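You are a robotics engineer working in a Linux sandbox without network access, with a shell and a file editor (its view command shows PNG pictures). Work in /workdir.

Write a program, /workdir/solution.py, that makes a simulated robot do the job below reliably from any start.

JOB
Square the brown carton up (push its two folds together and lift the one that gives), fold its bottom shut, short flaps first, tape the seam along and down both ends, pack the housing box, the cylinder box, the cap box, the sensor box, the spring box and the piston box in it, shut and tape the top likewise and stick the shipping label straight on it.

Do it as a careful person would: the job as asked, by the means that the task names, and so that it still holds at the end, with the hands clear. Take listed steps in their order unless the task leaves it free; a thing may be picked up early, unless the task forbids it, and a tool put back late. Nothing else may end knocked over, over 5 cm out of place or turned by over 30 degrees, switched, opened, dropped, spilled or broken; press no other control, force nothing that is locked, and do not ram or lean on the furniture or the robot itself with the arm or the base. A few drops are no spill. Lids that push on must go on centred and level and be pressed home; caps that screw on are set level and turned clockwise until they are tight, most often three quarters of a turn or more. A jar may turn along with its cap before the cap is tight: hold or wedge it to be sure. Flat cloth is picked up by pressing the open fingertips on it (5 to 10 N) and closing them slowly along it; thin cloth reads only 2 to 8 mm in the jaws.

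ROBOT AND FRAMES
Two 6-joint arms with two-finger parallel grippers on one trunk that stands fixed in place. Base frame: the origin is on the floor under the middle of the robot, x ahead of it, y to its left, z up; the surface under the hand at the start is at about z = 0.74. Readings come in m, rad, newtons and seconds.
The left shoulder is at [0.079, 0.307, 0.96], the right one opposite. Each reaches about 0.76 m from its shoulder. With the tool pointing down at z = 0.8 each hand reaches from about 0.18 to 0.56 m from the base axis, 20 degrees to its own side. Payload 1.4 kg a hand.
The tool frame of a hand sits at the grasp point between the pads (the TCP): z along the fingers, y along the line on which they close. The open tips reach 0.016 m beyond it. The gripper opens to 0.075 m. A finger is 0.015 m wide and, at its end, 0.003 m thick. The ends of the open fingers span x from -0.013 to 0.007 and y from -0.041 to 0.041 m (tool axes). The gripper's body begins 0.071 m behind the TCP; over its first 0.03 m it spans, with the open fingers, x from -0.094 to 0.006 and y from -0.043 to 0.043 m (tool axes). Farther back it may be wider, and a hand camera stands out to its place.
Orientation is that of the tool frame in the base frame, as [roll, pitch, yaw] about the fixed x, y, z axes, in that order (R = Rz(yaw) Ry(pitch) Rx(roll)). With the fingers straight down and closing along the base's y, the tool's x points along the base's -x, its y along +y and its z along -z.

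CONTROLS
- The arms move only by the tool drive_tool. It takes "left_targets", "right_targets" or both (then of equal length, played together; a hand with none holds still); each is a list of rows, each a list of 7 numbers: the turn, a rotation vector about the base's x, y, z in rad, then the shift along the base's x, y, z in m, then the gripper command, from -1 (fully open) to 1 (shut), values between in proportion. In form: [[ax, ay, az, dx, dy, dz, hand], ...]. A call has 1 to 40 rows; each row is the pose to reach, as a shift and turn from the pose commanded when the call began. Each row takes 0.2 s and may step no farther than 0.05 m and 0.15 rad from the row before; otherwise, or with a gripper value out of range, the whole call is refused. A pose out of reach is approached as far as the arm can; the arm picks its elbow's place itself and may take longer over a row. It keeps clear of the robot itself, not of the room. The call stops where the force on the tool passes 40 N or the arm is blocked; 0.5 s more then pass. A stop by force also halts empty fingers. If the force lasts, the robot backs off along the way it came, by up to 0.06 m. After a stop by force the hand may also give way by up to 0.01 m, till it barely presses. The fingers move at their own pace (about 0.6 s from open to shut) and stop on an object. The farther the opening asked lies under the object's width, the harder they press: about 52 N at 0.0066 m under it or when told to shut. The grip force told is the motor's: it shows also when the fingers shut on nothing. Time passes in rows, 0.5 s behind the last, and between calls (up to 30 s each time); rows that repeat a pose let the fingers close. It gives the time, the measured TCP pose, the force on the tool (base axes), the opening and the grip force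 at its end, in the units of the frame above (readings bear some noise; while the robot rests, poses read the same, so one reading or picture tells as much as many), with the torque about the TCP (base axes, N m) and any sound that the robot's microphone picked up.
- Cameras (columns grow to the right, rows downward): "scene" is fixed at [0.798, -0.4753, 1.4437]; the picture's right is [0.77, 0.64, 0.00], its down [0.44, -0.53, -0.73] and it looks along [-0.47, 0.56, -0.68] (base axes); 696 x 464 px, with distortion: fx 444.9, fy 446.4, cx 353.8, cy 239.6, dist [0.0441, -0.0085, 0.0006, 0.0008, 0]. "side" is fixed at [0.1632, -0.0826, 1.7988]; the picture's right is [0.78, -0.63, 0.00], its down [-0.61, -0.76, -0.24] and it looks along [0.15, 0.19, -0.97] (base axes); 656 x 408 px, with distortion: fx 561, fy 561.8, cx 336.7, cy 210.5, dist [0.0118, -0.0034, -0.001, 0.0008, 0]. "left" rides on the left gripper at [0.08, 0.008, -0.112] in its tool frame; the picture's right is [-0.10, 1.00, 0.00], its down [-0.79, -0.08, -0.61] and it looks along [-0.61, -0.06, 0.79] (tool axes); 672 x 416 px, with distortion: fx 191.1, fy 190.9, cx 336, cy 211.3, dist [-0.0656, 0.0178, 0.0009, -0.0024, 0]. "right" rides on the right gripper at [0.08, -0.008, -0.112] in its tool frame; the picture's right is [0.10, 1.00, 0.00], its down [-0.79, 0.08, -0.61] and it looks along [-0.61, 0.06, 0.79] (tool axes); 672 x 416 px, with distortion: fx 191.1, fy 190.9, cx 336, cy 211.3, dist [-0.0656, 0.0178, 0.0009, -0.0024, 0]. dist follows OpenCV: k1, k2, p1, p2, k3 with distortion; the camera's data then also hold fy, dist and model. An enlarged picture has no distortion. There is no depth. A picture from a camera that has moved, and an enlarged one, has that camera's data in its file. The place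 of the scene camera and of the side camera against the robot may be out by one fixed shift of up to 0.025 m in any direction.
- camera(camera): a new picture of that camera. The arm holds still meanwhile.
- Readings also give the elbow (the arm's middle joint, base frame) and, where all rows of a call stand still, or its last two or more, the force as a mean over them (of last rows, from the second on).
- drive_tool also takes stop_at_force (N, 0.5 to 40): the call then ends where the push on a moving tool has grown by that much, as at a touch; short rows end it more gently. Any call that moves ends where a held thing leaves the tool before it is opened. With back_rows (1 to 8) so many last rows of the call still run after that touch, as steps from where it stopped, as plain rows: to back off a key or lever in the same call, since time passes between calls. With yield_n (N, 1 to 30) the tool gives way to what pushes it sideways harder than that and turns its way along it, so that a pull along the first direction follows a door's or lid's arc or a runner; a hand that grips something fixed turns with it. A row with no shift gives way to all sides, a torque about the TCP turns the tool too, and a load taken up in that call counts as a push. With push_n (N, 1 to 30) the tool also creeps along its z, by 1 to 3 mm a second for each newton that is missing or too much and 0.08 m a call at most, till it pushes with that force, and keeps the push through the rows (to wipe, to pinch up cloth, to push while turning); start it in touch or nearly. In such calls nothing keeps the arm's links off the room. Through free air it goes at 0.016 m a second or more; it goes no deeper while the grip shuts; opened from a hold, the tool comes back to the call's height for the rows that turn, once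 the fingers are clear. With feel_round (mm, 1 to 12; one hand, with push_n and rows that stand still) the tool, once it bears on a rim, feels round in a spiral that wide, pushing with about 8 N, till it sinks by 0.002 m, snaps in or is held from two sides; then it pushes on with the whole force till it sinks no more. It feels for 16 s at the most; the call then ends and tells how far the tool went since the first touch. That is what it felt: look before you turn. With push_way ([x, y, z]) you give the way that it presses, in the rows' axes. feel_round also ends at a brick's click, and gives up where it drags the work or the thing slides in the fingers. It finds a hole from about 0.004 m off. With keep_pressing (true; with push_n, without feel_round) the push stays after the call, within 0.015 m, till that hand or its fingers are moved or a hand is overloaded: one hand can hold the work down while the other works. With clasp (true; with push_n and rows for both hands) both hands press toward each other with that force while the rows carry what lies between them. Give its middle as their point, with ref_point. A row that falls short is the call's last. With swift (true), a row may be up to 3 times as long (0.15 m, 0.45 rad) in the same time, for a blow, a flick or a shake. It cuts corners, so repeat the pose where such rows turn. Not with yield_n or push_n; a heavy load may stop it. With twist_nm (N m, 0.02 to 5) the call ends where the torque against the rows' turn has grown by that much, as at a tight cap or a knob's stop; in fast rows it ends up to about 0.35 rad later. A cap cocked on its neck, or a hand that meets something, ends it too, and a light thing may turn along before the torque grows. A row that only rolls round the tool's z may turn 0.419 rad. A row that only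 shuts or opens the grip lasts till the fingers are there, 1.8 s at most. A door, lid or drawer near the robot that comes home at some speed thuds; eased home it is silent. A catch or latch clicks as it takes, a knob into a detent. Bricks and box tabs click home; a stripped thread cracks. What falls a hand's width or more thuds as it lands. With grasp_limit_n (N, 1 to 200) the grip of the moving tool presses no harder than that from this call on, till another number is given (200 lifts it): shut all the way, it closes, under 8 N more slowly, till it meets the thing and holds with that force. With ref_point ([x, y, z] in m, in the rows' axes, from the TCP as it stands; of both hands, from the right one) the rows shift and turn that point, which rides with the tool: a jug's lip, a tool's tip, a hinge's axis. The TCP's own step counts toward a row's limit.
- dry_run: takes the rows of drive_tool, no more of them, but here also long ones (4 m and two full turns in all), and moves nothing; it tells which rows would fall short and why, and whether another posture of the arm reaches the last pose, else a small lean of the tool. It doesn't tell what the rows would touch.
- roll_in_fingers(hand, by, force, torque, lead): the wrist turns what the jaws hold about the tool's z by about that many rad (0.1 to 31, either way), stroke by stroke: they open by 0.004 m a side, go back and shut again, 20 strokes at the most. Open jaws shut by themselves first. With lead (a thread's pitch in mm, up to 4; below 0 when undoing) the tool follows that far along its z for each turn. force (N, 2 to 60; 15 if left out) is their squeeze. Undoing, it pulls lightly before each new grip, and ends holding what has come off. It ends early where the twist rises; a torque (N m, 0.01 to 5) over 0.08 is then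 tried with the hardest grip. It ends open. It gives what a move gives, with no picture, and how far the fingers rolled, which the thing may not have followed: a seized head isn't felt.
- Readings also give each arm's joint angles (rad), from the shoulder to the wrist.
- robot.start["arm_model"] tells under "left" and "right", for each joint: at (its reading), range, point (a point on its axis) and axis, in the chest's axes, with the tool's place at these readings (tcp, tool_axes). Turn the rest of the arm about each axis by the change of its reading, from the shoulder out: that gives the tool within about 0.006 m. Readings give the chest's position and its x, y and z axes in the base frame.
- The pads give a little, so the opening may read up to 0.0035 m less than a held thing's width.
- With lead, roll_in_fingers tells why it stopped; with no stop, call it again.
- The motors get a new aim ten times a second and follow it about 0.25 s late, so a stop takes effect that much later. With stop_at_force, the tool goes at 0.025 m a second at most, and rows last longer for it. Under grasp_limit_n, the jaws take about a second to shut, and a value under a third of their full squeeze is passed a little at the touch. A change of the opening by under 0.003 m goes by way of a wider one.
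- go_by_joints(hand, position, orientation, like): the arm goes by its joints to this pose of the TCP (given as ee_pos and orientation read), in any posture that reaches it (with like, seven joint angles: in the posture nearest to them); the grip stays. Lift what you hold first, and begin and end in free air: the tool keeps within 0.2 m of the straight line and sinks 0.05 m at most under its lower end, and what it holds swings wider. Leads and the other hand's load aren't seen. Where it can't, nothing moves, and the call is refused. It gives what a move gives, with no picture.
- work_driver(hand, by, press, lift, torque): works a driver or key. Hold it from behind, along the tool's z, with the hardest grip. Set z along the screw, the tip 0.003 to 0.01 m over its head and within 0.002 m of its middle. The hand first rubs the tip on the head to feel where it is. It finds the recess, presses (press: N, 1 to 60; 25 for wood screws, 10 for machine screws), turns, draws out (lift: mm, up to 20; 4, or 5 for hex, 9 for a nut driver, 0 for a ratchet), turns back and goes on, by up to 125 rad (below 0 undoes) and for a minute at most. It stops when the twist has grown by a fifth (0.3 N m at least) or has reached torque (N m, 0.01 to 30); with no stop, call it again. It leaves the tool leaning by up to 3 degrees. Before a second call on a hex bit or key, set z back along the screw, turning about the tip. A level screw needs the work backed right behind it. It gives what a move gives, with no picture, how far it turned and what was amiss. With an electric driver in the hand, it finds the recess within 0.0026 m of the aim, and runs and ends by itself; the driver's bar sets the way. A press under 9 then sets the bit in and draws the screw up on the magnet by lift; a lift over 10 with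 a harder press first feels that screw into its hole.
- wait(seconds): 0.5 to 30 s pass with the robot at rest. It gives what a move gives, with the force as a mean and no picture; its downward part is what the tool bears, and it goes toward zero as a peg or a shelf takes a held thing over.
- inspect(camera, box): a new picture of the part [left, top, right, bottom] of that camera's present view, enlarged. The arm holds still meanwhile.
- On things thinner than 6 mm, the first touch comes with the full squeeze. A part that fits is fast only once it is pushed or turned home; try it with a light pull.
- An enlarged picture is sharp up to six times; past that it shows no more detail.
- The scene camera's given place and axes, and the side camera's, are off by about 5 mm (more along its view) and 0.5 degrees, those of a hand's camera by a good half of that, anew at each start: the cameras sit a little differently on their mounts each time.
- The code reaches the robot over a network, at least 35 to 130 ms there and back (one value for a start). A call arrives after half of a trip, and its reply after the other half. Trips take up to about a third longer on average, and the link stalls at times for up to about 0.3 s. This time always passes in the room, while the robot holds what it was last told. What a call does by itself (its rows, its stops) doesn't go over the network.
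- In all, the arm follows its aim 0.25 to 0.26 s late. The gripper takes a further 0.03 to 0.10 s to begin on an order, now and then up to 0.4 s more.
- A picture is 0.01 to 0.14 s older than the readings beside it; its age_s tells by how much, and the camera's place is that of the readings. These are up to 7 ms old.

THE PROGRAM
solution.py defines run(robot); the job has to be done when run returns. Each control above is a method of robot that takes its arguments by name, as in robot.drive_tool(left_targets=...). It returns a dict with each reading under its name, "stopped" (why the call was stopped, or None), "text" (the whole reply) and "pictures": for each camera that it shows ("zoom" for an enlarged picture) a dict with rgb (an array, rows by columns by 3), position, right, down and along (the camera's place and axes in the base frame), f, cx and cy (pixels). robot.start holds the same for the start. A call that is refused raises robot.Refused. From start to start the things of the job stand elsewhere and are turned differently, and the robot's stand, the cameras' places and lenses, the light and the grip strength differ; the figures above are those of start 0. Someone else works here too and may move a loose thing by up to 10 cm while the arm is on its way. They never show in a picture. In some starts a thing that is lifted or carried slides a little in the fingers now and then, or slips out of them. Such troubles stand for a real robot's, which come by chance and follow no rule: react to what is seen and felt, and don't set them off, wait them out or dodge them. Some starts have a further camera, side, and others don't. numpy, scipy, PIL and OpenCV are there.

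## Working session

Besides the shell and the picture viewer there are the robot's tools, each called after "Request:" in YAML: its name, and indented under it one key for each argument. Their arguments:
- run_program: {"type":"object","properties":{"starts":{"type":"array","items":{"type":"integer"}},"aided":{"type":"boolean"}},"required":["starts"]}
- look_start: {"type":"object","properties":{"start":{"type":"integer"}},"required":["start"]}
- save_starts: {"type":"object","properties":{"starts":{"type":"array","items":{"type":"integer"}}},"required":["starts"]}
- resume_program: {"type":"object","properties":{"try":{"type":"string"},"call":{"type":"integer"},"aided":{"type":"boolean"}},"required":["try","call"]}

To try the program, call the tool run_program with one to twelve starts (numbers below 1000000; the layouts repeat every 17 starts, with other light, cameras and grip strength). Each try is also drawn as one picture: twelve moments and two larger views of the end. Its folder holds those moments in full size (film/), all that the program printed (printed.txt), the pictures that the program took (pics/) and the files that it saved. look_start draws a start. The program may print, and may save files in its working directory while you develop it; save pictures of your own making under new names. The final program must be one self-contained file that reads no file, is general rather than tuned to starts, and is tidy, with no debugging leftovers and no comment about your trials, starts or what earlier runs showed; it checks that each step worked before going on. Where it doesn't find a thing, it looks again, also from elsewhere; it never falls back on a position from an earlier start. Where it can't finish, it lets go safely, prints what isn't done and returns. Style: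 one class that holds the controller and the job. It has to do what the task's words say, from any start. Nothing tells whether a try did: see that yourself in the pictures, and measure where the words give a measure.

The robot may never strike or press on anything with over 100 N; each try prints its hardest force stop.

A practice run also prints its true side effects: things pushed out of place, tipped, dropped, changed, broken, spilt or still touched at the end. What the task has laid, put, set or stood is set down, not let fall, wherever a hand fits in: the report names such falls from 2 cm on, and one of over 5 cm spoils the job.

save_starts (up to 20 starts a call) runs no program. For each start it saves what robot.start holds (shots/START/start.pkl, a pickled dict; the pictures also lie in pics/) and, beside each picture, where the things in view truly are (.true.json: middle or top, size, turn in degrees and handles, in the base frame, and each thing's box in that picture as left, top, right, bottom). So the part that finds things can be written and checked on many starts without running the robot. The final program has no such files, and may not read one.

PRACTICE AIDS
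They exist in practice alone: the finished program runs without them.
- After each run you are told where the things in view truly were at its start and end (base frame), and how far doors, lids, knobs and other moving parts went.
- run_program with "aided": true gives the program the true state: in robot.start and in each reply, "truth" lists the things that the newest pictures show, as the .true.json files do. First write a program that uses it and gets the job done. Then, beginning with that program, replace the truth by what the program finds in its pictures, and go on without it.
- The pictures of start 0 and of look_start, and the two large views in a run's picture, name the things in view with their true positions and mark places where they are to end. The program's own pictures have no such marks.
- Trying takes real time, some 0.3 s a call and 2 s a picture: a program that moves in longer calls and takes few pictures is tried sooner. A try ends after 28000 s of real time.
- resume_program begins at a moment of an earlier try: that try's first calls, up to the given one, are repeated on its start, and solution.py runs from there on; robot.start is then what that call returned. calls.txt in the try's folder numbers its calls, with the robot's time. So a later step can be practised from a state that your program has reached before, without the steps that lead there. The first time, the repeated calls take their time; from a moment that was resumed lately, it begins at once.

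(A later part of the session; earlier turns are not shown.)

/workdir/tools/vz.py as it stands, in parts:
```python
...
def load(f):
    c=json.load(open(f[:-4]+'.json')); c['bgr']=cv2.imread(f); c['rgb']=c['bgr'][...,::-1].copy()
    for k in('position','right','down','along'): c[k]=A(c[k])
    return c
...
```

```bash
cd /workdir && cat dev.py tools/fake.py; cat solution.py
```

```text
"""dev wrapper: builds job from src/, logs calls, compares with truth, saves state for resume"""
import sys,os,glob,pickle,json,time,traceback,copy
os.environ.setdefault('OMP_NUM_THREADS','1'); os.environ.setdefault('OPENBLAS_NUM_THREADS','1')
SRC=''.join(open(_f).read() for _f in sorted(glob.glob('/workdir/src/*.py'))); open('job.py','w').write(SRC); exec(compile(SRC,os.path.abspath('job.py'),'exec'))
def f3(v,n=3): return ('['+' '.join(f'{x:.{n}f}' for x in v)+']').replace('-0 ','0 ').replace('-0]','0]')
class Dev(Packer):
    def __init__(s,robot,res=None):
        s.fh=open('log.txt','w'); s.rec=open('rec.pkl','wb'); s.n=0; s.truth={}; s.seen={}; s.t0=time.time(); s.npic=0
        if res:
            s.__dict__.update(pickle.load(open(res,'rb'))); s.robot=robot
        else:
            super().__init__(robot); s.note('start',{},robot.start)
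    def log(s,*a): print(*a,file=s.fh,flush=True)
    def keep(s,tag):
        pickle.dump({k:v for k,v in s.__dict__.items() if k not in('robot','fh','rec','t0','npic')},open(f'state_{tag}.pkl','wb'))
        s.log(f'=== {tag} call {s.n} t={s.readings["time_s"]:.0f} real={time.time()-s.t0:.0f}')
    def note(s,control,a,r):
        pickle.dump((s.n,control,a,{**r,'pictures':{k:{**p,'rgb':cv2.imencode('.png',p['rgb'])[1]} for k,p in (r.get('pictures') or {}).items() if control in('start','camera','inspect')}}),s.rec); s.rec.flush()
        o=[]; s.fresh=set()
        for t in r.get('truth') or []:
            k=t['name']; s.truth[k]=t; s.fresh.add(k)
            if 'now' in t:
                a=''.join(w[0] if w!='back' else 'k' for w in k.split()[2:]); b=t['now']
                if a not in('kw','rw') and abs(s.seen.get(a,0)-b)>1.5: o.append(f'{a}={b:.0f}'); s.seen[a]=b
            elif 'centre' in t and 'hose' not in k:
                a=k.split()[-1] if 'box' not in k else k.split()[0]; b=np.r_[np.array(t['centre'])*1e3,t['yaw'],t['tilt']]
                if k in s.seen and np.abs(s.seen[k]-b).max()>2.5: o.append(a+f3(b,0)); s.seen[k]=b
                s.seen.setdefault(k,b)
        return ' '.join(o)
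    def call(s,control,**a):
        r=super().call(control,**a); s.n+=1; s.extra=s.note(control,a,r)
        ex=[l[:160] for l in r['text'].split('\n') if l and not l.startswith(('stops so far','left_','right_','chest','time_s','left joints allow','right joints allow','taken','hardest press','head pan'))]
        if ex and control=='drive_tool': s.extra+=' !! '+' | '.join(ex)
        if control!='drive_tool' and s.extra: s.log(f'#{s.n}',s.extra)
        return r
    def drive(s,steps,options):
        try: super().drive(steps,options)
        finally:
            fr=[f for f in traceback.extract_stack() if f.filename.endswith('job.py') and f.name not in('move','travel','drive','settle')] or traceback.extract_stack()[-3:-2]
            o=f'#{s.n} {fr[-1].name}:{fr[-1].lineno}'
            for h,P in steps.items():
                p,R=s.true_pose(h); a=P[-1]; F=np.array(s.readings[h+'_force']); e=(p+R@a.at-a.pos-a.rot@a.at)*1e3
                o+=f' {h[0].upper()}'+(f'e{f3(e,0)}' if abs(e).max()>3 else '')+(f'F{f3(F,0)}' if abs(F).max()>4 else '')
                if s.readings[h+'_grip_force']>3 and s.opening(h)>.0002: o+=f" op{s.opening(h)*1e3:.1f}"
            if not(fr[-1].name in('survey','park') and not s.extra): s.log(o,s.extra)
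    def compare(s):
        o=''
        for n,p in s.places.items():
            t=s.truth.get({'carton':'brown carton','gun':'red tape gun','label':'shipping label','board':'order board'}.get(n,n+' box'))
            if t:
                c=np.array(t['centre'])+(.075*heading(t['yaw']) if n=='carton' else 0)
                o+=f' {n[:3]}'+f3(np.r_[(p[:2]-c[:2])*1e3,wrap(p[2]-t['yaw']-(90 if n=='label' else 0),360 if n in('gun','label') else 180)],0)
        s.log('err',o)
def paint(v,parts,dim=True):
    im=np.ascontiguousarray((v['rgb']*((.7+.3*v['free'][...,None]) if dim else 1))[...,::-1].astype(np.uint8))
    if parts:
        o=outline(v,parts)
        for p,i in zip(o.pixel,o.inner): cv2.circle(im,tuple(np.round(p).astype(int).tolist()),1,(255,0,255) if i else (0,0,255),-1)
    return im
def records(run):
    f=open(run+'/rec.pkl','rb')
    while True:
        try: n,c,a,r=pickle.load(f)
        except EOFError: return
        for p in r['pictures'].values(): p['rgb']=cv2.imdecode(p['rgb'],1)
        yield n,c,a,r
class Replay:
    Refused=ValueError
    def __init__(s,run): s.it=records(run); s.start=next(s.it)[3]
    def __getattr__(s,k):
        def f(**a):
            n,c,_,r=next(s.it); assert c==k,(n,c,k); return r
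        return f
def crop(v,parts,p,r,size=260):
    c=project(v,p)[0]; k=size/2/(r*v['focal'][0]/max(.05,(p-v['pose'][0])@v['pose'][1][:,2]))
    im=cv2.warpAffine(np.ascontiguousarray((v['rgb']*(.8+.2*v['free'][...,None]))[...,::-1]),np.array([[k,0,size/2-k*c[0]],[0,k,size/2-k*c[1]]]),(size,size),flags=cv2.INTER_CUBIC).clip(0,255).astype(np.uint8)
    if parts:
        o=outline(v,parts)
        for q,i in zip((o.pixel-c)*k+size/2,o.inner): cv2.circle(im,tuple(np.round(q).astype(int).tolist()),1,(255,255,0) if i else (255,0,255),-1)
    return im
"""kinematic stand-in robot, for catching errors offline"""
import sys; sys.path.insert(0,'/workdir')
from dev import *
class Fake:
    Refused=ValueError
    def __init__(s,start): s.start=start; s.st={**start,'text':'','stopped':None}; s.rows=0
    def drive_tool(s,**k):
        s.st=dict(s.st)
        for h in HANDS:
            if h+'_targets' in k:
                T=np.array(k[h+'_targets']); T0=np.r_[[np.zeros(7)],T]
                assert len(T)<=40 and np.linalg.norm(np.diff(T0[:,3:6],axis=0),axis=1).max()<=.05 and max(np.linalg.norm(to_rotvec(from_rotvec(a[:3])@from_rotvec(b[:3]).T)) for a,b in zip(T0,T0[1:]))<=.15 and abs(T[:,6]).max()<=1
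                r=T[-1]; s.st[h+'_ee_pos']=s.st[h+'_ee_pos']+r[3:6]; s.st[h+'_orientation']=Rotation.from_matrix(from_rotvec(r[:3])@Rotation.from_euler('xyz',s.st[h+'_orientation']).as_matrix()).as_euler('xyz'); s.st[h+'_opening']=(1-r[6])*WIDE/2
        s.st['time_s']+=.2*len(T)+.6; return s.st
    def camera(s,**k): return s.st
if __name__=='__main__':
    import solution; os.makedirs('/tmp/mock',exist_ok=True); os.chdir('/tmp/mock'); solution.run(Fake(pickle.load(open(f'/workdir/shots/{sys.argv[1]}/start.pkl','rb')))); print(open('log.txt').read()[-1500:])
import sys; sys.path.insert(0,'/workdir')
from dev import *
def run(robot):
    d=Dev(robot)
    try: d.survey()
    except Exception: d.log(traceback.format_exc())
    d.compare(); d.keep('survey')
```

```bash
cd /workdir && cat lib.py; cat runs/008_start10/solution.py runs/009_start10/solution.py runs/012_start10/solution.py
```

```text
import re, numpy as np, time, json, cv2, pickle
from scipy.spatial.transform import Rotation as Rot
A=np.array
def unit(v): v=A(v,float); return v/np.linalg.norm(v)
def rv(v): return Rot.from_rotvec(A(v,float)).as_matrix()
def vr(R): return Rot.from_matrix(R).as_rotvec()
def Rz(d): return rv([0,0,np.radians(d)])
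def Ry(d): return rv([0,np.radians(d),0])
def Rx(d): return rv([np.radians(d),0,0])
def about(a,d): return rv(unit(a)*np.radians(d))
DOWN=np.diag([-1.,1,-1])
X,Y,Z=np.eye(3)
def frame(z,x=None,y=None):
    z=unit(z)
    if x is not None:
        x=unit(A(x,float)-z*np.dot(x,z)); y=np.cross(z,x)
    else:
        y=unit(A(y,float)-z*np.dot(y,z)); x=np.cross(y,z)
    return np.c_[x,y,z]
def rod(a,t):
    K=A([[0,-a[2],a[1]],[a[2],0,-a[0]],[-a[1],a[0],0]])
    return np.eye(3)+np.sin(t)*K+(1-np.cos(t))*K@K
class Kin:
    def __init__(s,m):
        i=[0,1,3,4,5,6]
        s.at=A(m['at'])[i]; s.rng=A(m['range'])[i]; s.pt=A(m['point'])[i]+[0,0,.96]; s.ax=A([unit(m['axis'][k]) for k in i])
        s.tcp=A(m['tcp'])+[0,0,.96]; u,_,v=np.linalg.svd(A(m['tool_axes']).T); s.R=u@v
    def fk(s,q,full=False):
        R=np.eye(3); t=np.zeros(3); P=[];W=[]
        for k in range(6):
            P.append(R@s.pt[k]+t); W.append(R@s.ax[k])
            r=rod(s.ax[k],q[k]-s.at[k]); t=t+R@(s.pt[k]-r@s.pt[k]); R=R@r
        if full: return R@s.tcp+t,R@s.R,A(P),A(W)
        return R@s.tcp+t,R@s.R
    def ik(s,p,R,q=None,n=60,margin=0.02):
        q=s.at.copy() if q is None else A(q,float)
        for _ in range(n):
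            p0,R0,P,W=s.fk(q,True)
            e=np.r_[p-p0,.25*vr(R@R0.T)]
            if np.linalg.norm(e)<2e-4: break
            J=np.r_[np.cross(W,p0-P).T,.25*W.T]
            d=J.T@np.linalg.solve(J@J.T+2e-4*np.eye(6),e)
            q=np.clip(q+d*min(1,.4/np.abs(d).max()),s.rng[:,0]+margin,s.rng[:,1]-margin)
        return q,np.linalg.norm(e)
def f3(v,n=3): return '['+' '.join(f'{x:.{n}f}' for x in v)+']'
KJ=A([80,80,80,10,10,10.])
class Dev:
    def __init__(s,robot,res=None):
        s.mem={}; s.seen={}; s.r=robot; s.last=robot.start; s.fh=open('log.txt','w'); s.n=0
        am=robot.start.get('arm_model') or pickle.load(open('/workdir/shots/0/start.pkl','rb'))['arm_model']
        s.kin={h:Kin(am[h]) for h in('left','right')}
        s.truth={}; s.fresh=set()
        s.take(robot.start); s.n=0
        if 'left_ee_pos' not in robot.start: s.take(robot.wait(seconds=.5))
        s.cmd={h:s.pose(h) for h in s.kin}
        s.grip={h:(1. if s.last[h+'_grip_force']>8 else float(np.clip(1-2*s.last[h+'_opening']/.075,-1,1))) for h in s.kin}
        if res:
            import glob
            S=pickle.load(open(glob.glob(f'/workdir/runs/{res[0]:03d}_*/state.pkl')[0],'rb')); s.hist={k:v for k,v in S.items() if k<=res[1]}
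            s.cmd,s.grip,tr,s.mem=pickle.loads(S[max(s.hist)]); s.truth={**tr,**s.truth}; s.n+=res[1]
        else: s.hist={}
        s.changes()
        for k,c in robot.start.get('pictures',{}).items():
            if k in('scene','side'): s.mem[k]={**{a:b for a,b in c.items() if a!='rgb'},'shape':c['rgb'].shape[:2]}
    def save(s):
        s.hist[s.n]=pickle.dumps((s.cmd,s.grip,s.truth,s.mem)); pickle.dump(s.hist,open('state.pkl','wb'))
    def log(s,*a): print(*a,file=s.fh,flush=True)
    def take(s,r):
        s.n+=1
        if 'left_ee_pos' in r: s.last=r
        s.fresh=set()
        for t in r.get('truth') or []: s.truth[t['name']]=t; s.fresh.add(t['name'])
        with open('replies.jsonl','a') as f: f.write(json.dumps({'n':s.n,**{k:v for k,v in r.items() if k not in('pictures',)}},default=str)+'\n')
        return r
    def pose(s,h): return A(s.last[h+'_ee_pos']),Rot.from_euler('xyz',s.last[h+'_orientation']).as_matrix()
    def q(s,h): return A(s.last[h+'_joint angles'])[[0,1,3,4,5,6]]
    def force(s,h): return A(s.last[h+'_force'])
    def state(s,hs,tag=''):
        s.save()
        o=f'#{s.n} {tag}'
        for h in hs:
            p,R=s.pose(h); c,C=s.cmd[h]
            o+=f' {h[0].upper()}{f3(p*1e3,0)} e{f3((p-c)*1e3,0)} F{f3(s.force(h),0)}'
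            if s.last[h+'_grip_force']>3 and s.last[h+'_opening']>.0002: o+=f" op{s.last[h+'_opening']*1e3:.1f}"
        s.log(o.replace('-0 ','0 ').replace('-0]','0]'),s.changes())
    def changes(s):
        o=[]
        for k in sorted(s.fresh):
            t=s.truth[k]
            if 'now' in t: a,b=''.join(w[0] if w!='back' else 'k' for w in k.split()[2:]),f"={t['now']:.3g}".replace('-0','0') if abs(t['now'])>.5 else '=0'
            elif 'centre' in t and 'hose' not in k: a,b=k.split()[-1] if 'box' not in k else k.split()[0],f"{f3(A(t['centre'])*1e3,0)}y{t['yaw']:.0f}t{t['tilt']}"
            else: continue
            if s.seen.setdefault(a,b if 'now' not in t else '=0')!=b: o.append(a+b); s.seen[a]=b
        return ' '.join(o)
    def carton(s): s.log(f'#{s.n}',s.changes())
    def cam(s,c): return s.take(s.r.camera(camera=c))['pictures'][c]
    def zoom(s,c,box): return s.take(s.r.inspect(camera=c,box=[int(b) for b in box]))['pictures']['zoom']
    def rows(s,paths,tag='',**kw):
        """paths: hand -> list of (p,R,grip), one per row"""
        n=len(next(iter(paths.values())))
        for i in range(0,n,40):
            a={}
            for h,P in paths.items():
                p0,R0=s.cmd[h]
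                a[h+'_targets']=[[*map(float,vr(R@R0.T)),*map(float,p-p0),float(g)] for p,R,g in P[i:i+40]]
            r=s.take(s.r.drive_tool(**a,**kw))
            for h,P in paths.items():
                m=re.search(r'out of reach.*?rows? (\d+)',r['text'])
                p,R,g=P[i:i+40][int(m[1])-1 if m else -1]; s.grip[h]=g
                s.cmd[h]=s.pose(h) if r['stopped'] else (A(p),R)
            s.state(paths,tag)
            ex=[l for l in r['text'].split('\n') if not l.startswith(('stops so far','left_','right_','chest','time_s','left joints allow','right joints allow'))]
            if ex: s.log('   !!',ex)
            if m: raise RuntimeError('short')
            if r['stopped']: return r
        return r
    def go(s,left=None,right=None,v=.04,w=.13,hold=0,tag='',**kw):
        """each hand: (p,R,grip) or list of such; None fields keep"""
        W={h:(x if isinstance(x,list) else [x]) for h,x in(('left',left),('right',right)) if x is not None}
        cur={h:(*s.cmd[h],s.grip[h]) for h in W}; paths={h:[] for h in W}
        for k in range(max(map(len,W.values()))):
            nxt={}
            for h in W:
                t=tuple(W[h][min(k,len(W[h])-1)])+(None,None)
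                nxt[h]=tuple(c if x is None else (A(x,float) if i<2 else x) for i,(c,x) in enumerate(zip(cur[h],t)))
            n=max(1,*[int(np.ceil(max(np.linalg.norm(nxt[h][0]-cur[h][0])/v,np.linalg.norm(vr(nxt[h][1]@cur[h][1].T))/w)-1e-6)) for h in W])
            for h in W:
                d=vr(nxt[h][1]@cur[h][1].T)
                for j in range(1,n+1): paths[h].append((cur[h][0]+(nxt[h][0]-cur[h][0])*j/n,rv(d*j/n)@cur[h][1],nxt[h][2]))
            cur=nxt
        for h in W: paths[h]+=[paths[h][-1]]*hold
        return s.rows(paths,tag,**kw)
    def joints(s,h,p,R,like=None):
        k={} if like is None else {'like':[float(x) for x in np.insert(like,2,0)]}
        r=s.take(s.r.go_by_joints(hand=h,position=list(map(float,p)),orientation=list(map(float,Rot.from_matrix(R).as_euler('xyz'))),**k))
        s.cmd[h]=(A(p,float),R); s.state([h],'joints'); 
        if r['stopped']: s.log('  !!',r['stopped']); s.cmd[h]=s.pose(h)
    def loaded(s,h,p,R,F,at=None,T=(0,0,0)):
        k=s.kin[h]; q,e=k.ik(p,R,aik(h,p,R)[0])
        if e>.002: print('UNREACHABLE',s.n,h,f3(p),round(e,3))
        p0,R0,P,W=k.fk(q,True)
        tau=np.cross(W,(p if at is None else at)-P)@A(F)+W@A(T)
        return k.fk(q+tau/KJ)
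    def wait(s,t): return s.take(s.r.wait(seconds=t))
def g_of(op): return float(np.clip(1-2*op/.075,-1,1))
def project(c,P):
    P=np.atleast_2d(A(P,float))-A(c['position']); x=P@A(c['right']);y=P@A(c['down']);z=P@A(c['along']); x=x/z;y=y/z
    if 'dist' in c:
        k1,k2,p1,p2,k3=c['dist']; r=x*x+y*y; m=1+k1*r+k2*r*r+k3*r**3
        x,y=x*m+2*p1*x*y+p2*(r+2*x*x),y*m+p1*(r+2*y*y)+2*p2*x*y
    return np.c_[c['f']*x+c['cx'],c.get('fy',c['f'])*y+c['cy']]
def rays(c,uv):
    uv=np.atleast_2d(A(uv,float)); K=A([[c['f'],0,c['cx']],[0,c.get('fy',c['f']),c['cy']],[0,0,1.]])
    n=cv2.undistortPointsIter(uv[:,None],K,A(c.get('dist',np.zeros(5)),float),None,None,(3,40,1e-9))[:,0]
    return n[:,:1]*A(c['right'])+n[:,1:]*A(c['down'])+A(c['along'])
def onplane(c,uv,z):
    d=rays(c,uv); o=A(c['position']); return o+d*((z-o[2])/d[:,2:])
RNG=A([[-2.583,3.019],[-1.536,2.059],[.035,3.054],[-1.536,1.536],[.035,3.107],[-2.059,2.059]])
def aik(h,p,R):
    """closed form; returns q, margin(rad)"""
    sg=1 if h=='right' else -1
    w=p-R@A([.0441,0,.1663]); dx,dy=w[0]-.06,w[1]+.3*sg
    az=np.arctan2(dy,dx); e=A([np.cos(az),np.sin(az),0]); n=A([-e[1],e[0],0])
    z=R[:,2]; lat=np.arcsin(np.clip(z@n,-1,1)); pit=np.arctan2(-z[2],z@e)
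    if pit<-1.5: pit+=2*np.pi
    r=np.hypot(dx,dy)-.02-.074*np.cos(pit); hh=w[2]-.96+.074*np.sin(pit)
    a,b=.264,np.hypot(.245,.06); D=np.hypot(r,hh)
    c=(D*D-a*a-b*b)/(2*a*b); el=np.arccos(np.clip(c,-1,1))
    q2=np.arctan2(r,hh)-np.arctan2(b*np.sin(el),a+b*np.cos(el)); q3=el+np.arctan2(.06,.245)
    q4=pit-(q2+q3-np.pi/2)
    x0=-np.sin(pit)*e-np.cos(pit)*Z
    q6=np.arctan2(np.cross(x0,R[:,0])@z,x0@R[:,0])
    q=A([sg*az,q2,q3,q4,np.pi/2-sg*lat,sg*q6])
    return q,min(np.min(q-RNG[:,0]),np.min(RNG[:,1]-q),(a+b-D)*8)

ROL=A([.139,-.051,0])
def gunR(t,tilt):
    a=np.radians(tilt); gx=-t*np.cos(a)-Z*np.sin(a); gy=-t*np.sin(a)+Z*np.cos(a); return np.c_[gx,gy,np.cross(gx,gy)]
def zo(d,cam,P,half):
    if cam not in d.mem:
        import os; n=os.getcwd().split('start')[-1] if not MOCK else 10; f=f'/workdir/shots/{n}/pics/000_{cam}'; d.mem[cam]={**json.load(open(f+'.json')),'shape':cv2.imread(f+'.png').shape[:2]}
    c=d.mem[cam]; u,v=project(c,P)[0]; H,W=c['shape']
    s=half*c['f']/np.dot(A(P)-c['position'],c['along'])
    return d.zoom(cam,[max(0,u-s*1.5),max(0,v-s),min(W,u+s*1.5),min(H,v+s)])

CP={'':(0,.0767,0),'left wall':(-.1117,0,0),'right wall':(.1117,0,0),'back wall':(0,-.0767,0)}
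for _s,_p in(('left',(-.1117,0,.042)),('right',(.1117,0,.042)),('front',(0,.0767,.0455)),('back',(0,-.0767,.0455))):
    CP[_s+' top flap']=_p; CP[_s+' bottom flap']=(_p[0],_p[1],-_p[2])
MOCK=False
def cframe(d,ex=None):
    """centre, [u v w] of the erected carton from fresh truth"""
    if MOCK and ex is not None: return A(ex[0]),ex[1]
    a=[];b=[]
    for k,p in CP.items():
        n=('brown carton '+k).strip()
        if n in d.fresh: a.append(p); b.append(d.truth[n]['pivot' if 'flap' in k else 'centre'])
    a=A(a);b=A(b); R=Rot.align_vectors(b-b.mean(0),a-a.mean(0))[0].as_matrix()
    c=b.mean(0)-R@a.mean(0); d.log('  cframe',len(a),f3(c*1e3,0),'u',f3(R[:,0],2),'w',f3(R[:,2],2))
    return c,R
def claspR(n,m,al):
    al=np.radians(al); return frame(np.cos(al)*n+np.sin(al)*m,x=np.sin(al)*n-np.cos(al)*m)
def clasp(d,c,n,m,al=52,gap=0,F=0,op=.03):
    """n: from right hand to left hand"""
    o={}
    for h,s in(('right',1),('left',-1)):
        R=claspR(s*n,m,al); at=c-s*n*(.1135+gap)
        o[h]=(*d.loaded(h,at-R@A([.007,0,.016]),R,F*s*n,at),g_of(op))
    return o
def seq(L): return {h:[x[h] for x in L] for h in L[0]}
def reach(h,p,R,t0=0,mg=.12):
    ax=np.cross(A(p)-[.06,.3 if h=='left' else -.3,0],Z)
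    for t in range(t0,70,2):
        Q=about(ax,t)@R
        if aik(h,A(p),Q)[1]>mg: break
    return A(p),Q
TIP=A([0,0,.016])
def tipat(p,R): return A(p)-R@TIP,R
FLAT=(A([.007,0,.016]),A([.007,0,-.009])); SLOPE=(A([-.008,0,.016]),A([-.028,0,.002]))
def ramp(d,h,H,s,R,edge,t,k=1,lift=0):
    """H hinge point, s inward; tool edge on the flap's rim at flap angle t"""
    a=np.radians(t); e=np.sin(a)*s+np.cos(a)*Z; nr=np.sin(a)*Z-np.cos(a)*s
    p=H+.075*e+.0035*nr; p=p+nr*max(0,-(R@(edge[0]-edge[1]))@nr)+lift*Z
    F=k*(np.interp(t,[0,15,45],[1,3,1])*s-np.interp(t,[15,50],[10,6])*Z)
    return d.loaded(h,p-R@edge[1],R,F,p)
def gunP(d,r,t,tilt,F=(0,0,0),W=4.3):
    G=gunR(t,tilt); p=r+G@(d.mem['pg']-ROL); cm=G@(A([.01,0,0])-ROL)
    return d.loaded('right',p,G@d.mem['Rg'],W*Z+A(F),r,np.cross(cm,W*Z))
def roller(d):
    p,R=d.pose('right'); G=R@d.mem['Rg'].T; return p+G@(ROL-d.mem['pg']),G
def roll(d,c,u,a,ha,hz,G,P,F,look=True):
    """c centre of bounding box, a roll direction, half sizes; G,P (a,z) rel. to c"""
    v=np.cross(Z,u)
    def K(m,gap,F):
        o={}
        for h,s in(('right',-1),('left',1)):
            n=s*u; R=frame(np.sin(.7)*n-np.cos(.7)*Z+.45*v,x=-v); at=m-n*(.1135+gap)
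            o[h]=(*d.loaded(h,at-R@A([.007,0,.016])-.002*n,R,F*n+(.45*Z if F else 0),at),1)
        return o
    def rep():
        c1,C=cframe(d,(c,np.eye(3)))
        d.log('   tips',*[f3(C.T@(d.pose(h)[0]+d.pose(h)[1]@A([.007,0,.016])-c1)*1e3,0) for h in('left','right')])
        if look: zo(d,'scene',c,.2)
    m=c+P[0]*a+P[1]*Z; e=c+P[1]*a+(-P[0]+ha-hz)*Z; top=(m+e)/2; top[2]=c[2]-hz+np.hypot(ha-P[0],hz+P[1])+.012
    up=m.copy(); up[2]=.94
    d.go(**seq([K(up,.03,0),K(m,.02,0)]),v=.03)
    d.go(**K(m,0,F),v=.005,hold=2); d.cam('scene'); rep()
    for p in((m+top)/2,top,e): d.go(**K(p,0,F),v=.005,hold=3); rep()
    up=e.copy(); up[2]=max(.94,e[2]+.02)
    d.go(**K(e,.02,0),v=.01); d.go(**K(up,.04,0)); return cframe(d,(c,np.eye(3)))
def hand_pts(op):
    S=[];N=[]
    for s in(1,-1):
        for x,z,r in((0,.009,.005),(-.003,-.012,.008),(-.026,-.006,.007),(-.05,-.025,.009),(-.005,-.04,.012),(-.04,-.05,.014),(-.08,-.052,.014)):
            S.append((x,s*(op/2+r*.8-.002),z,r)); N.append('finger')
        for x in(-.009,-.044,-.079): S.append((x,s*.026,-.086,.019)); N.append('body')
    S+=[(-.044,0,-.125,.036),(-.044,0,-.166,.036),(.08,0,-.122,.02),(.045,0,-.122,.008),(.015,0,-.122,.008)]; N+=['j6','j5','cam','stalk','stalk']
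    return A(S),N
def arm_pts(h,p,R,op):
    q,_=aik(h,p,R); sg=1 if h=='right' else -1; az=sg*q[0]; e=A([np.cos(az),np.sin(az),0])
    S,N=hand_pts(op); S=np.c_[S[:,:3]@R.T+p,S[:,3]]
    dr=lambda a:np.sin(a)*e+np.cos(a)*Z
    sh=A([.06,-.3*sg,.96])+.02*e; el=sh+.264*dr(q[1]); f0=el+.06*dr(q[1]+q[2]-np.pi/2); j4=f0+.245*dr(q[1]+q[2]); j5=j4+.074*dr(q[1]+q[2]+q[3])
    o=[(*(sh+(el-sh)*t),.035) for t in np.linspace(0,1,8)]+[(*(f0+(j4-f0)*t),.032) for t in np.linspace(0,1,8)]+[(*j5,.035)]
    return np.r_[S,A(o)],N+['upper']*8+['fore']*7+['j4','j5b']
import sys; sys.path.insert(0,'/workdir')
from lib import *
def run(robot):
    d=Dev(robot)
    tip=A([0,0,.016])
    for ll,lr,zr in((32,20,-.001),(32,32,.005),(20,10,0)):
        c=A(d.truth['brown carton']['centre']); c[2]=.74; u=Rz(d.truth['brown carton']['yaw'])[:,0]
        a=c-.11*u; b=c+.26*u
        l=np.radians(ll); RL=frame(-Z*np.cos(l)+u*np.sin(l),y=-u); l=np.radians(lr);RR=frame(-Z*np.cos(l)-u*np.sin(l),y=-u)
        pl=a-.003*u-RL@tip; pr=b+.003*u-RR@tip
        d.go(left=[(pl-.015*u+.1*Z,RL,1),(pl-.015*u+.02*Z,)],right=[(pr+.015*u+.1*Z,RR,1),(pr+.015*u+.02*Z,)])
        d.go(left=[(pl-.015*u-.003*Z,),(pl+.005*u-.004*Z,)],right=[(pr+.015*u+zr*Z,),(pr-.005*u+zr*Z,)],v=.005)
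        d.cam('side')
        pl,RL=d.pose('left'); pr,RR=d.pose('right')
        for F,up in ((6,0),(12,0),(18,1),(24,2),(30,3)):
            r=d.go(left=d.loaded('left',pl,RL,F*u-6*Z,pl+RL@tip),right=d.loaded('right',pr,RR,-F*u+up*Z,pr+RR@tip),v=.01,tag=f'F{F}')
            if r['stopped'] or d.truth['brown carton left wall']['now']>5 or np.linalg.norm(d.pose('right')[0]-pr)>.03: break
        d.cam('scene');d.carton()
        if d.truth['brown carton left wall']['now']>5: break
        d.go(left=[(pl,RL),(pl-.02*u+.03*Z,)],right=[(pr,RR),(pr+.02*u+.03*Z,)],v=.02)
import sys; sys.path.insert(0,'/workdir')
from lib import *
def run(robot):
    d=Dev(robot,(8,15))
    tip=A([0,0,.016])
    u=Rz(d.truth['brown carton']['yaw'])[:,0]
    pl,RL=d.pose('left'); pr,RR=d.pose('right')
    for t,F in ((2,12),(4,12),(6,12),(9,12),(12,12),(15,12),(20,12),(25,10),(30,8),(40,6),(50,5),(60,4),(70,3),(80,3),(90,3)):
        t=np.radians(t); p=pr+.15*(np.sin(t)*Z+(np.cos(t)-1)*u)
        r=d.go(left=d.loaded('left',pl,RL,F*u-6*Z,pl+RL@tip),right=d.loaded('right',p,RR,-F*u,p+RR@tip),v=.01,tag=f't{np.degrees(t):.0f}')
        if r['stopped'] or np.degrees(t)-d.truth['brown carton left wall']['now']>25: break
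    d.cam('scene');d.carton()
import sys; sys.path.insert(0,'/workdir')
from lib import *
def run(robot):
    d=Dev(robot,(9,28))
    tip=A([0,0,.016])
    u=Rz(d.truth['brown carton']['yaw'])[:,0]; v=np.cross(Z,u)
    pl,RL=d.pose('left'); pr,RR=d.pose('right')
    B=A(d.truth['brown carton']['centre'])+.112*u; B[2]=.743
    def P(t,r=.15): t=np.radians(t); return B+r*(np.sin(t)*Z+np.cos(t)*u)-RR@tip
    for t in (85,95,105): d.go(right=(P(t,.147)-.008*u,RR),v=.01,tag=f'{t}')
    d.go(left=[(pl+.02*Z-.03*u,RL),(pl+.2*Z-.15*u,RL)])
    for t in (115,125,135,145,155): d.go(right=(P(t,.145)-.003*u,RR),v=.01,tag=f'{t}')
    d.cam('scene');d.carton()
    for t in (140,125,110,100,90,80,70): d.go(right=(P(t,.15+(155-t)*.0003),RR),v=.01,tag=f'rel{t}')
    d.go(right=(P(60,.22),RR),v=.01)
    d.wait(10)
    d.cam('scene');d.carton()
```

View /workdir/start0/pics/000_scene.png

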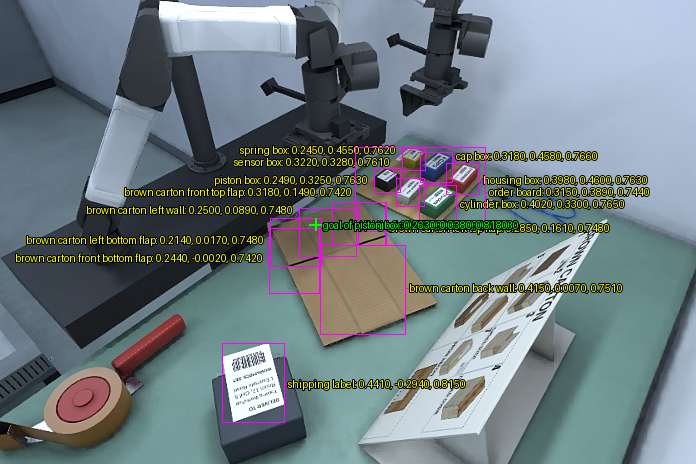

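View /workdir/start0/pics/000_side.png

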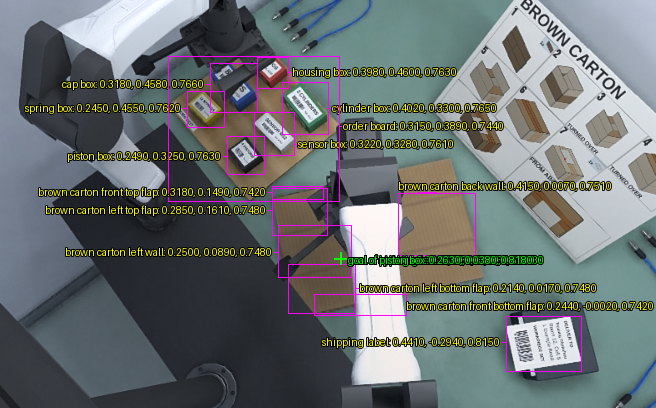

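```bash
cd /workdir && for r in 019 020 025 026 036 037 038 039 044; do echo "# ---- $r"; tail -n +3 runs/${r}_start*/solution.py; done
```

```text
# ---- 019
def run(robot):
    d=Dev(robot,(17,69)); d.cmd['left']=d.pose('left')
    c,C=cframe(d)
    def G(c,a,z,g):
        u=Rz(a)[:,0]; c=A([*c[:2],z])
        return dict(right=(c+.1117*u,about(u,30)@frame(-Z,y=-u),g),left=(c-.1117*u,about(u,10)@frame(-Z,y=-u),g))
    d.go(**seq([G(c,-51,1.012,0),G(c,-51,.965,0),G(c,-51,.965,1)]),v=.02,hold=3,tag='pinch')
    c1=A([.39,.02,0])
    d.go(**seq([G(c,-51,.97,1),G(c1,-72,.97,1),G(c1,-72,.965,1)]),v=.015)
    d.go(**G(c1,-72,.965,0),hold=3); d.go(**G(c1,-72,1.01,0))
    c,C=cframe(d,([.39,.02,.86],Rz(288)@Rx(180))); u=unit(C[:,0]*[1,1,0])
    def P(t):
        o={}; r=np.interp(t,[30,110],[.062,.04]); t=np.radians(t)
        for h,s in(('left',u),('right',-u)):
            p=c-.11*s+.042*Z+r*(np.sin(t)*s+np.cos(t)*Z)+.006*(np.sin(t)*Z-np.cos(t)*s)
            o[h]=(*tipat(p,about(u,5)@frame(.57*s-.82*Z,x=-s)),g_of(.05))
        return o
    o=P(-25); d.go(**{h:[(x[0]+.05*Z,*x[1:]),x] for h,x in o.items()},v=.02)
    for t in(10,20,30,40,50,60): d.go(**P(t),hold=1,v=.01,tag=f'to{t}')
    t0=60
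    for tm in(60,90,115,140):
        d.go(**seq([P(t) for t in list(range(t0,tm,10))+[tm]]),hold=2,v=.02,tag=f'to{tm}')
        if tm>=100: d.cam('scene')
        t0=tm//3-15
        d.go(**seq([P(t) for t in range(tm,t0,-10)]),hold=2,v=.02,tag='back')
    d.cam('scene'); cframe(d,(c,C))
# ---- 020
def run(robot):
    d=Dev(robot,(19,89))
    c,C=cframe(d); u=unit(C[:,0]*[1,1,0])
    def P(t,F=4):
        o={}; r=np.interp(t,[110,150],[.035,.05]); le=np.radians(np.interp(t,[110,150,175],[35,22,4])); t=np.radians(t)
        for h,s in(('left',u),('right',-u)):
            nr=np.sin(t)*Z-np.cos(t)*s
            p=c-.11*s+.042*Z+r*(np.sin(t)*s+np.cos(t)*Z)+.0035*nr
            R=frame(np.sin(le)*s-np.cos(le)*Z,x=-s)
            o[h]=(*d.loaded(h,p-R@A([.007,0,.016]),R,-F*nr,p),g_of(.05))
        return o
    for t in(120,130,140,150,160,170): d.go(**P(t),hold=1,v=.01,tag=f'to{t}')
    d.cam('side')
    d.go(**seq([P(t,0) for t in range(160,40,-10)]),hold=2,v=.02,tag='back')
    d.go(left=(d.pose('left')[0]+.06*Z-.08*u,),right=(d.pose('right')[0]+.06*Z+.08*u,))
    d.wait(20); d.carton()
    zo(d,'side',c+.05*Z,.14); zo(d,'scene',c+.05*Z,.12)
# ---- 025
def run(robot):
    d=Dev(robot,(20,101)); d.cam('side')
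    c,C=cframe(d); u=unit(C[:,0]*[1,1,0]); v=np.cross(Z,u)
    RL=frame(.5*u-.87*Z,x=-u); RR=frame(-.4*u+.45*v-.8*Z,x=-v)
    H=c+.075*v+.0455*Z-.06*u; pl=H+.06*Z+.002*v
    def P(t,F=6):
        r=np.interp(t,[30,90],[.058,.05]); t=np.radians(t); nr=np.sin(t)*Z-np.cos(t)*v
        p=c-.075*v+.0455*Z+r*(np.sin(t)*v+np.cos(t)*Z)+.007*nr+.035*u
        return (*d.loaded('right',*tipat(p,RR),-F*nr,p),1)
    x=P(-20,0)
    d.go(left=[(pl+.05*Z,RL,0),(pl,),(pl,RL,1)],right=[(A([.33,-.14,1.0]),),(x[0]+.02*Z,RR,1),x],v=.02,hold=3)
    def Q(t,F=0): T=about(u,t); return d.loaded('left',H+T@(.06*Z+.002*v),T@RL,-4*Z-F*v,H,.35*u-F*.08*Z)
    d.go(left=[Q(15),Q(31)],w=.08,tag='far')
    for t in(0,20,45,70,90): d.go(right=P(t),left=Q(31,5*np.cos(np.radians(t))),v=.01,tag=f'to{t}')
    d.go(right=P(90,11),v=.01); d.cam('scene')
    def S(t,F=5):
        t=np.radians(t); nr=np.sin(t)*Z+np.cos(t)*v; p=H+.052*(np.cos(t)*Z-np.sin(t)*v)+.0035*nr+.003*Z
        return (*d.loaded('left',*tipat(p-.023*v,RL),-F*nr,p-.023*v*np.sin(t)**4),g_of(.046))
    d.go(left=[(None,None,g_of(.046))]*2+[S(30,3)],v=.01)
    for t in(45,60,75,90): d.go(left=S(t),v=.01,tag=f'far{t}')
    d.go(left=S(90,15),v=.01,hold=2,tag='hold')
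    d.go(right=[P(90,0),(x[0]+.02*Z,),(A([.28,-.3,.95]),DOWN,-1)],v=.02,tag='back')
    d.cam('right'); g=d.truth['red tape gun']; G=Rz(g['yaw'])
    Rg=frame([np.sin(.349),0,-np.cos(.349)],x=X); pg=A([-.045,-.0175,-.005]); p=A(g['centre'])+G@pg
    d.go(right=[(p+.08*Z,G@Rg,-1),(p,)],hold=2,v=.03); d.go(right=(p,None,1),hold=4); d.go(right=(p+.16*Z,),v=.02)
    d.mem.update(pg=pg,Rg=Rg); d.cam('scene'); cframe(d,(c,C)); d.save()
# ---- 026
def run(robot):
    d=Dev(robot,(25,111))
    c,C=cframe(d); u=unit(C[:,0]*[1,1,0]); v=np.cross(Z,u)
    RL=frame(.5*u-.87*Z,x=-u); RR=frame(-.4*u+.45*v-.8*Z,x=-v)
    H=c+.075*v+.0455*Z-.06*u; pl=H+.06*Z+.002*v
    def P(t,F=6):
        r=np.interp(t,[30,90],[.058,.05]); t=np.radians(t); nr=np.sin(t)*Z-np.cos(t)*v
        p=c-.075*v+.0455*Z+r*(np.sin(t)*v+np.cos(t)*Z)+.007*nr+.035*u
        return (*d.loaded('right',*tipat(p,RR),-F*nr,p),1)
    x=P(-20,0)
    def Q(t): T=about(u,t); return d.loaded('left',H+T@(.06*Z+.002*v),T@RL,-3*Z,H,.45*u)
    for t in(45,62): d.go(left=Q(t),w=.08,tag='far')
    def S(t,tilt,op,F=10):
        R=about(u,tilt)@RL; t=np.radians(t); nr=np.sin(t)*Z+np.cos(t)*v; p=H+.008*u+.048*(np.cos(t)*Z-np.sin(t)*v)+.0035*nr+.003*Z*(1-tilt/62)
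        m=p-op/2*about(u,tilt)@v
        return (*d.loaded('left',*tipat(m,R),-F*nr,p if F<12 else m),g_of(op))
    for a in((62,55,.015),(64,40,.03),(68,20,.045),(75,0,.05),(90,0,.05)): d.go(left=S(*a),v=.01,tag=f'far{a}')
    d.go(left=S(90,0,.05,18),v=.01,hold=2,tag='hold')
    d.go(right=[P(90,0),(x[0]+.02*Z,),(A([.28,-.3,.95]),DOWN,-1)],v=.02,tag='back')
    d.cam('scene'); d.carton(); d.cam('right'); g=d.truth['red tape gun']; G=Rz(g['yaw'])
    Rg=frame([np.sin(.349),0,-np.cos(.349)],x=X); pg=A([-.045,-.0175,-.005]); p=A(g['centre'])+G@pg
    d.go(right=[(p+.08*Z,G@Rg,-1),(p,)],hold=2,v=.03); d.go(right=(p,None,1),hold=4); d.go(right=(p+.16*Z,),v=.02)
    d.mem.update(pg=pg,Rg=Rg); d.cam('scene'); cframe(d,(c,C)); d.save()
# ---- 036
def run(robot):
    d=Dev(robot,(35,158))
    c,C=A([.397,-.060,.861]),Rz(-69); u=unit(C[:,0]*[1,1,0]); v=np.cross(Z,u); E=c+.1135*u+.049*Z
    def P(s,z,tilt,Fs=0,Fz=0): return gunP(d,E-(s-.008)*u+(z-np.interp(tilt,[35,90],[-.006,.003]))*Z,-u,tilt,-Fs*u+Fz*Z)
    def rep():
        r,G=roller(d); g=d.truth['red tape gun']; e=A(g['centre'])-(r-G@ROL)
        d.log('    roller s,v,z',f3(A([-u,v,Z])@(r-E)*1e3,0),'tilt %.0f'%np.degrees(np.arctan2(-G[2,0],G[:,0]@u)),'true-read',f3(A([-u,v,Z])@e*1e3,0))
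    for s,z,a,b in((.225,-.01,-1,-1),(.21,-.025,-1.5,-1),(.195,-.042,-1.5,-1)):
        d.go(right=P(s,z,35,a,b),v=.005,hold=1); rep()
    zo(d,'side',E-.227*u,.12)
    for t,s in((55,.205),(70,.21),(88,.21)): d.go(right=P(s,-.046,t,0,-1),v=.01,w=.07,hold=1); rep()
    d.go(right=P(.25,-.04,90),v=.01); rep()
    p,R=d.pose("right")
    d.go(right=[(p+[0,0,.09],R),(p+[0.03,-.25,.1],R)])
    T=E-.19*u-.03*Z
    R=frame([.1,-.75,-.65],x=-X)
    d.go(left=[(A([.4,.35,.95]),DOWN,-1),(T-.12*R[:,2]-.03*R[:,0],R)])
    c=d.cam('left'); uv=project(c,T)[0]; d.zoom('left',[uv[0]-105,uv[1]-70,uv[0]+105,uv[1]+70])
    d.save()
# ---- 037
def run(robot):
    d=Dev(robot,(36,168))
    c,C=cframe(d,([.416,-.108,.861],Rz(-68))); u=unit(C[:,0]*[1,1,0]); v=np.cross(Z,u)
    S=pickle.load(open('/workdir/runs/026_start10/state.pkl','rb')); p,R=min((pickle.loads(S[k])[0]['right'] for k in S if k>120),key=lambda a:a[0][2])
    T=np.cross(R@d.mem['Rg'].T@(A([.01,0,0])-d.mem['pg']),4.3*Z)
    d.go(left=(A([.33,.25,.95]),DOWN,1),right=[(A([.3,-.35,1.0]),),d.loaded('right',p+.1*Z,R,4.3*Z,T=T),d.loaded('right',p+.01*Z,R,4.3*Z,T=T)])
    d.go(right=(p,R),v=.005,hold=2); d.go(right=(p,R,-1),hold=3); d.go(right=(p+.15*Z,))
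    def K(m,gap,F):
        o={}
        for h,s in(('right',-1),('left',1)):
            n=s*u; R=frame(np.sin(.7)*n-np.cos(.7)*Z+.45*v,x=-v); at=m-n*(.1135+gap)
            o[h]=(*d.loaded(h,at-R@A([.007,0,.016])-.002*n,R,F*n,at),1)
        return o
    m=c-.03*v-.06*Z
    d.go(**seq([K(m+.14*Z,.03,0),K(m,.02,0)]),v=.03)
    d.go(**K(m,0,3),v=.005,hold=2); d.cam('scene')
    for z in(.03,.06,.08,.10,.125):
        d.go(**K(m+z*Z,0,3),v=.005,hold=2); cframe(d,(c,C)); zo(d,'scene',c,.2)
    for z in(.08,.05):
        d.go(**K(m+z*Z,0,3),v=.005,hold=2); cframe(d,(c,C)); zo(d,'scene',c,.2)
    d.go(**K(m+.05*Z,.03,0),v=.01); d.go(**K(m+.17*Z,.05,0)); d.cam('scene'); cframe(d,(c,C))
    d.save()
# ---- 038
def run(robot):
    d=Dev(robot,(37,172)); d.cam('scene')
    c,C=cframe(d,([.416,-.108,.861],Rz(-68))); u=unit(C[:,0]*[1,1,0]); v=np.cross(Z,u)
    c,C=roll(d,c-.0357*Z,u,v,.078,.0847,None,(-.055,.05),5)
    if not lib.MOCK: u=unit(C[:,0]*[1,1,0]); v=np.cross(Z,u); c=c+.0357*C[:,2]
    roll(d,c,u,v,.0847,.078,None,(-.03,.012),5)
    d.save()
import lib
# ---- 039
def run(robot):
    d=Dev(robot,(12,48)); d.cmd['left']=d.pose('left'); d.cam('scene')
    c,C=cframe(d,([.34,.16,.818],Rz(-91))); u=unit(C[:,0]*[1,1,0]); v=np.cross(Z,u)
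    c,C=roll(d,c,u,v,.1205,.078,None,(-.06,-.003),4)
    d.save()
# ---- 044
def run(robot):
    d=Dev(robot,(37,172)); d.cam('scene')
    c,C=cframe(d,([.416,-.108,.861],Rz(-68))); u=unit(C[:,0]*[1,1,0]); v=np.cross(Z,u)
    R=frame(-.64*u-.76*Z+.45*v,x=-v); m=c+.15*u-.04*Z
    d.go(left=(A([.25,.38,.96]),DOWN),right=[(m+.12*Z,R,1),(m,)]); d.go(right=(m-.17*u,),v=.015); d.go(right=(m-.12*u+.12*Z,))
    cp=A(d.mem['scene']['position']); p=A([.36,-.25,.93]); e=unit(cp-p)
    R=frame(np.cross(e,np.cross(e,Z)),x=-e)
    d.go(right=(p,R,1),hold=2); zo(d,'scene',p-.06*R[:,2],.11); d.mem['a']=d.pose('right')
    d.go(right=(p,R,-1),hold=4); zo(d,'scene',p-.06*R[:,2],.11); d.mem['b']=d.pose('right')
    d.go(right=(p,R@Rz(-90),1),hold=4); zo(d,'scene',p-.06*R[:,2],.11); d.mem['c']=d.pose('right')
    t=d.truth['shipping label']; L=A(t['centre']); a=Rz(t['yaw']+90)[:,0]; b=np.cross(Z,a)
    R=frame(.82*a-.57*Z,x=-b); p,_=tipat(L-.043*a-.002*Z,R)
    d.go(right=[(p-.04*a+.07*Z,R,g_of(.02)),(p-.025*a+.012*Z,)],v=.03); d.go(right=(p+.002*Z,),v=.005,hold=2); zo(d,'scene',L,.08)
    d.go(right=(p,R,1),hold=4); zo(d,'scene',L,.08)
    d.go(right=(p+.02*Z-.01*a,),v=.005,hold=1); zo(d,'scene',L,.08)
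    d.go(right=(p+.08*Z-.03*a,),v=.01,hold=1); zo(d,'scene',L+.05*Z,.1)
    d.go(right=(p+.2*Z-.08*a,),v=.02,hold=1); zo(d,'scene',L+.17*Z-.08*a,.1); d.cam('right'); d.log(d.truth['shipping label'])
    d.save()
```

```bash
cd /workdir && ls tools v | head -60; cat > tools/lay.py <<'E'
import sys; sys.path.insert(0,'/workdir')
import json,glob,numpy as np
for s in range(17):
    T={}
    for f in glob.glob(f'shots/{s}/pics/*.true.json'):
        d=json.load(open(f))
        for t in (d if isinstance(d,list) else d.get('things',d)): T[t['name']]=t
    o=f'{s:2d}'
    for k,n in(('brown carton','car'),('order board','brd'),('red tape gun','gun'),('shipping label','lab')):
        if k in T:
            t=T[k]; c=np.array(t['centre'][:2])
            if n=='car': c=c+.075*np.array([np.cos(np.radians(t['yaw'])),np.sin(np.radians(t['yaw']))])
            o+=f" {n}({c[0]:.2f},{c[1]:.2f},{t['yaw']:.0f})"
    print(o)
E
python tools/lay.py
```

```text
tools:
cal.py
col.py
col2.py
fake.py
fric.py
last.sh
lay.py
mock.py
mont.py
reg.py
resurvey.py
s1.py
s2.py
stiff.py
sweep.py
vz.py

v:
a.png
b.png
cal.pkl
 0 car(0.35,0.04,-26) brd(0.32,0.39,-88) lab(0.44,-0.29,-120)
 1 car(0.50,-0.06,-82) brd(0.45,0.35,173) lab(0.59,-0.37,-75)
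 2 car(0.26,-0.19,-128) lab(0.14,-0.53,-150)
 3 car(0.42,-0.01,-110) brd(0.44,0.38,-86) lab(0.60,-0.29,-72)
 4 lab(0.51,-0.47,-106)
 5 brd(0.46,0.34,-105) lab(0.59,-0.41,-107)
 6 brd(0.42,0.28,-91) lab(0.56,-0.45,-98)
 7 car(0.45,-0.20,-92) brd(0.45,0.18,-84) lab(0.65,-0.50,-71)
 8 car(0.45,-0.12,-93) brd(0.40,0.24,169) lab(0.57,-0.39,-103)
 9 car(0.44,-0.09,-81) brd(0.41,0.31,-75) lab(0.53,-0.42,-59)
10 car(0.34,0.09,-91) lab(0.48,-0.30,-110)
11 car(0.46,-0.13,-90) brd(0.45,0.28,-72) lab(0.59,-0.42,-90)
12 car(0.41,0.11,-81) brd(0.41,0.45,5) lab(0.57,-0.30,-93)
13 car(0.43,-0.03,-99) brd(0.41,0.36,-77) lab(0.56,-0.28,-74)
14 car(0.51,-0.04,-62) brd(0.43,0.31,94) lab(0.64,-0.41,-91)
15 car(0.49,-0.15,-47) brd(0.43,0.21,91) lab(0.58,-0.47,-122)
16 car(0.36,0.03,-93) brd(0.30,0.44,94) lab(0.45,-0.28,-110)
```

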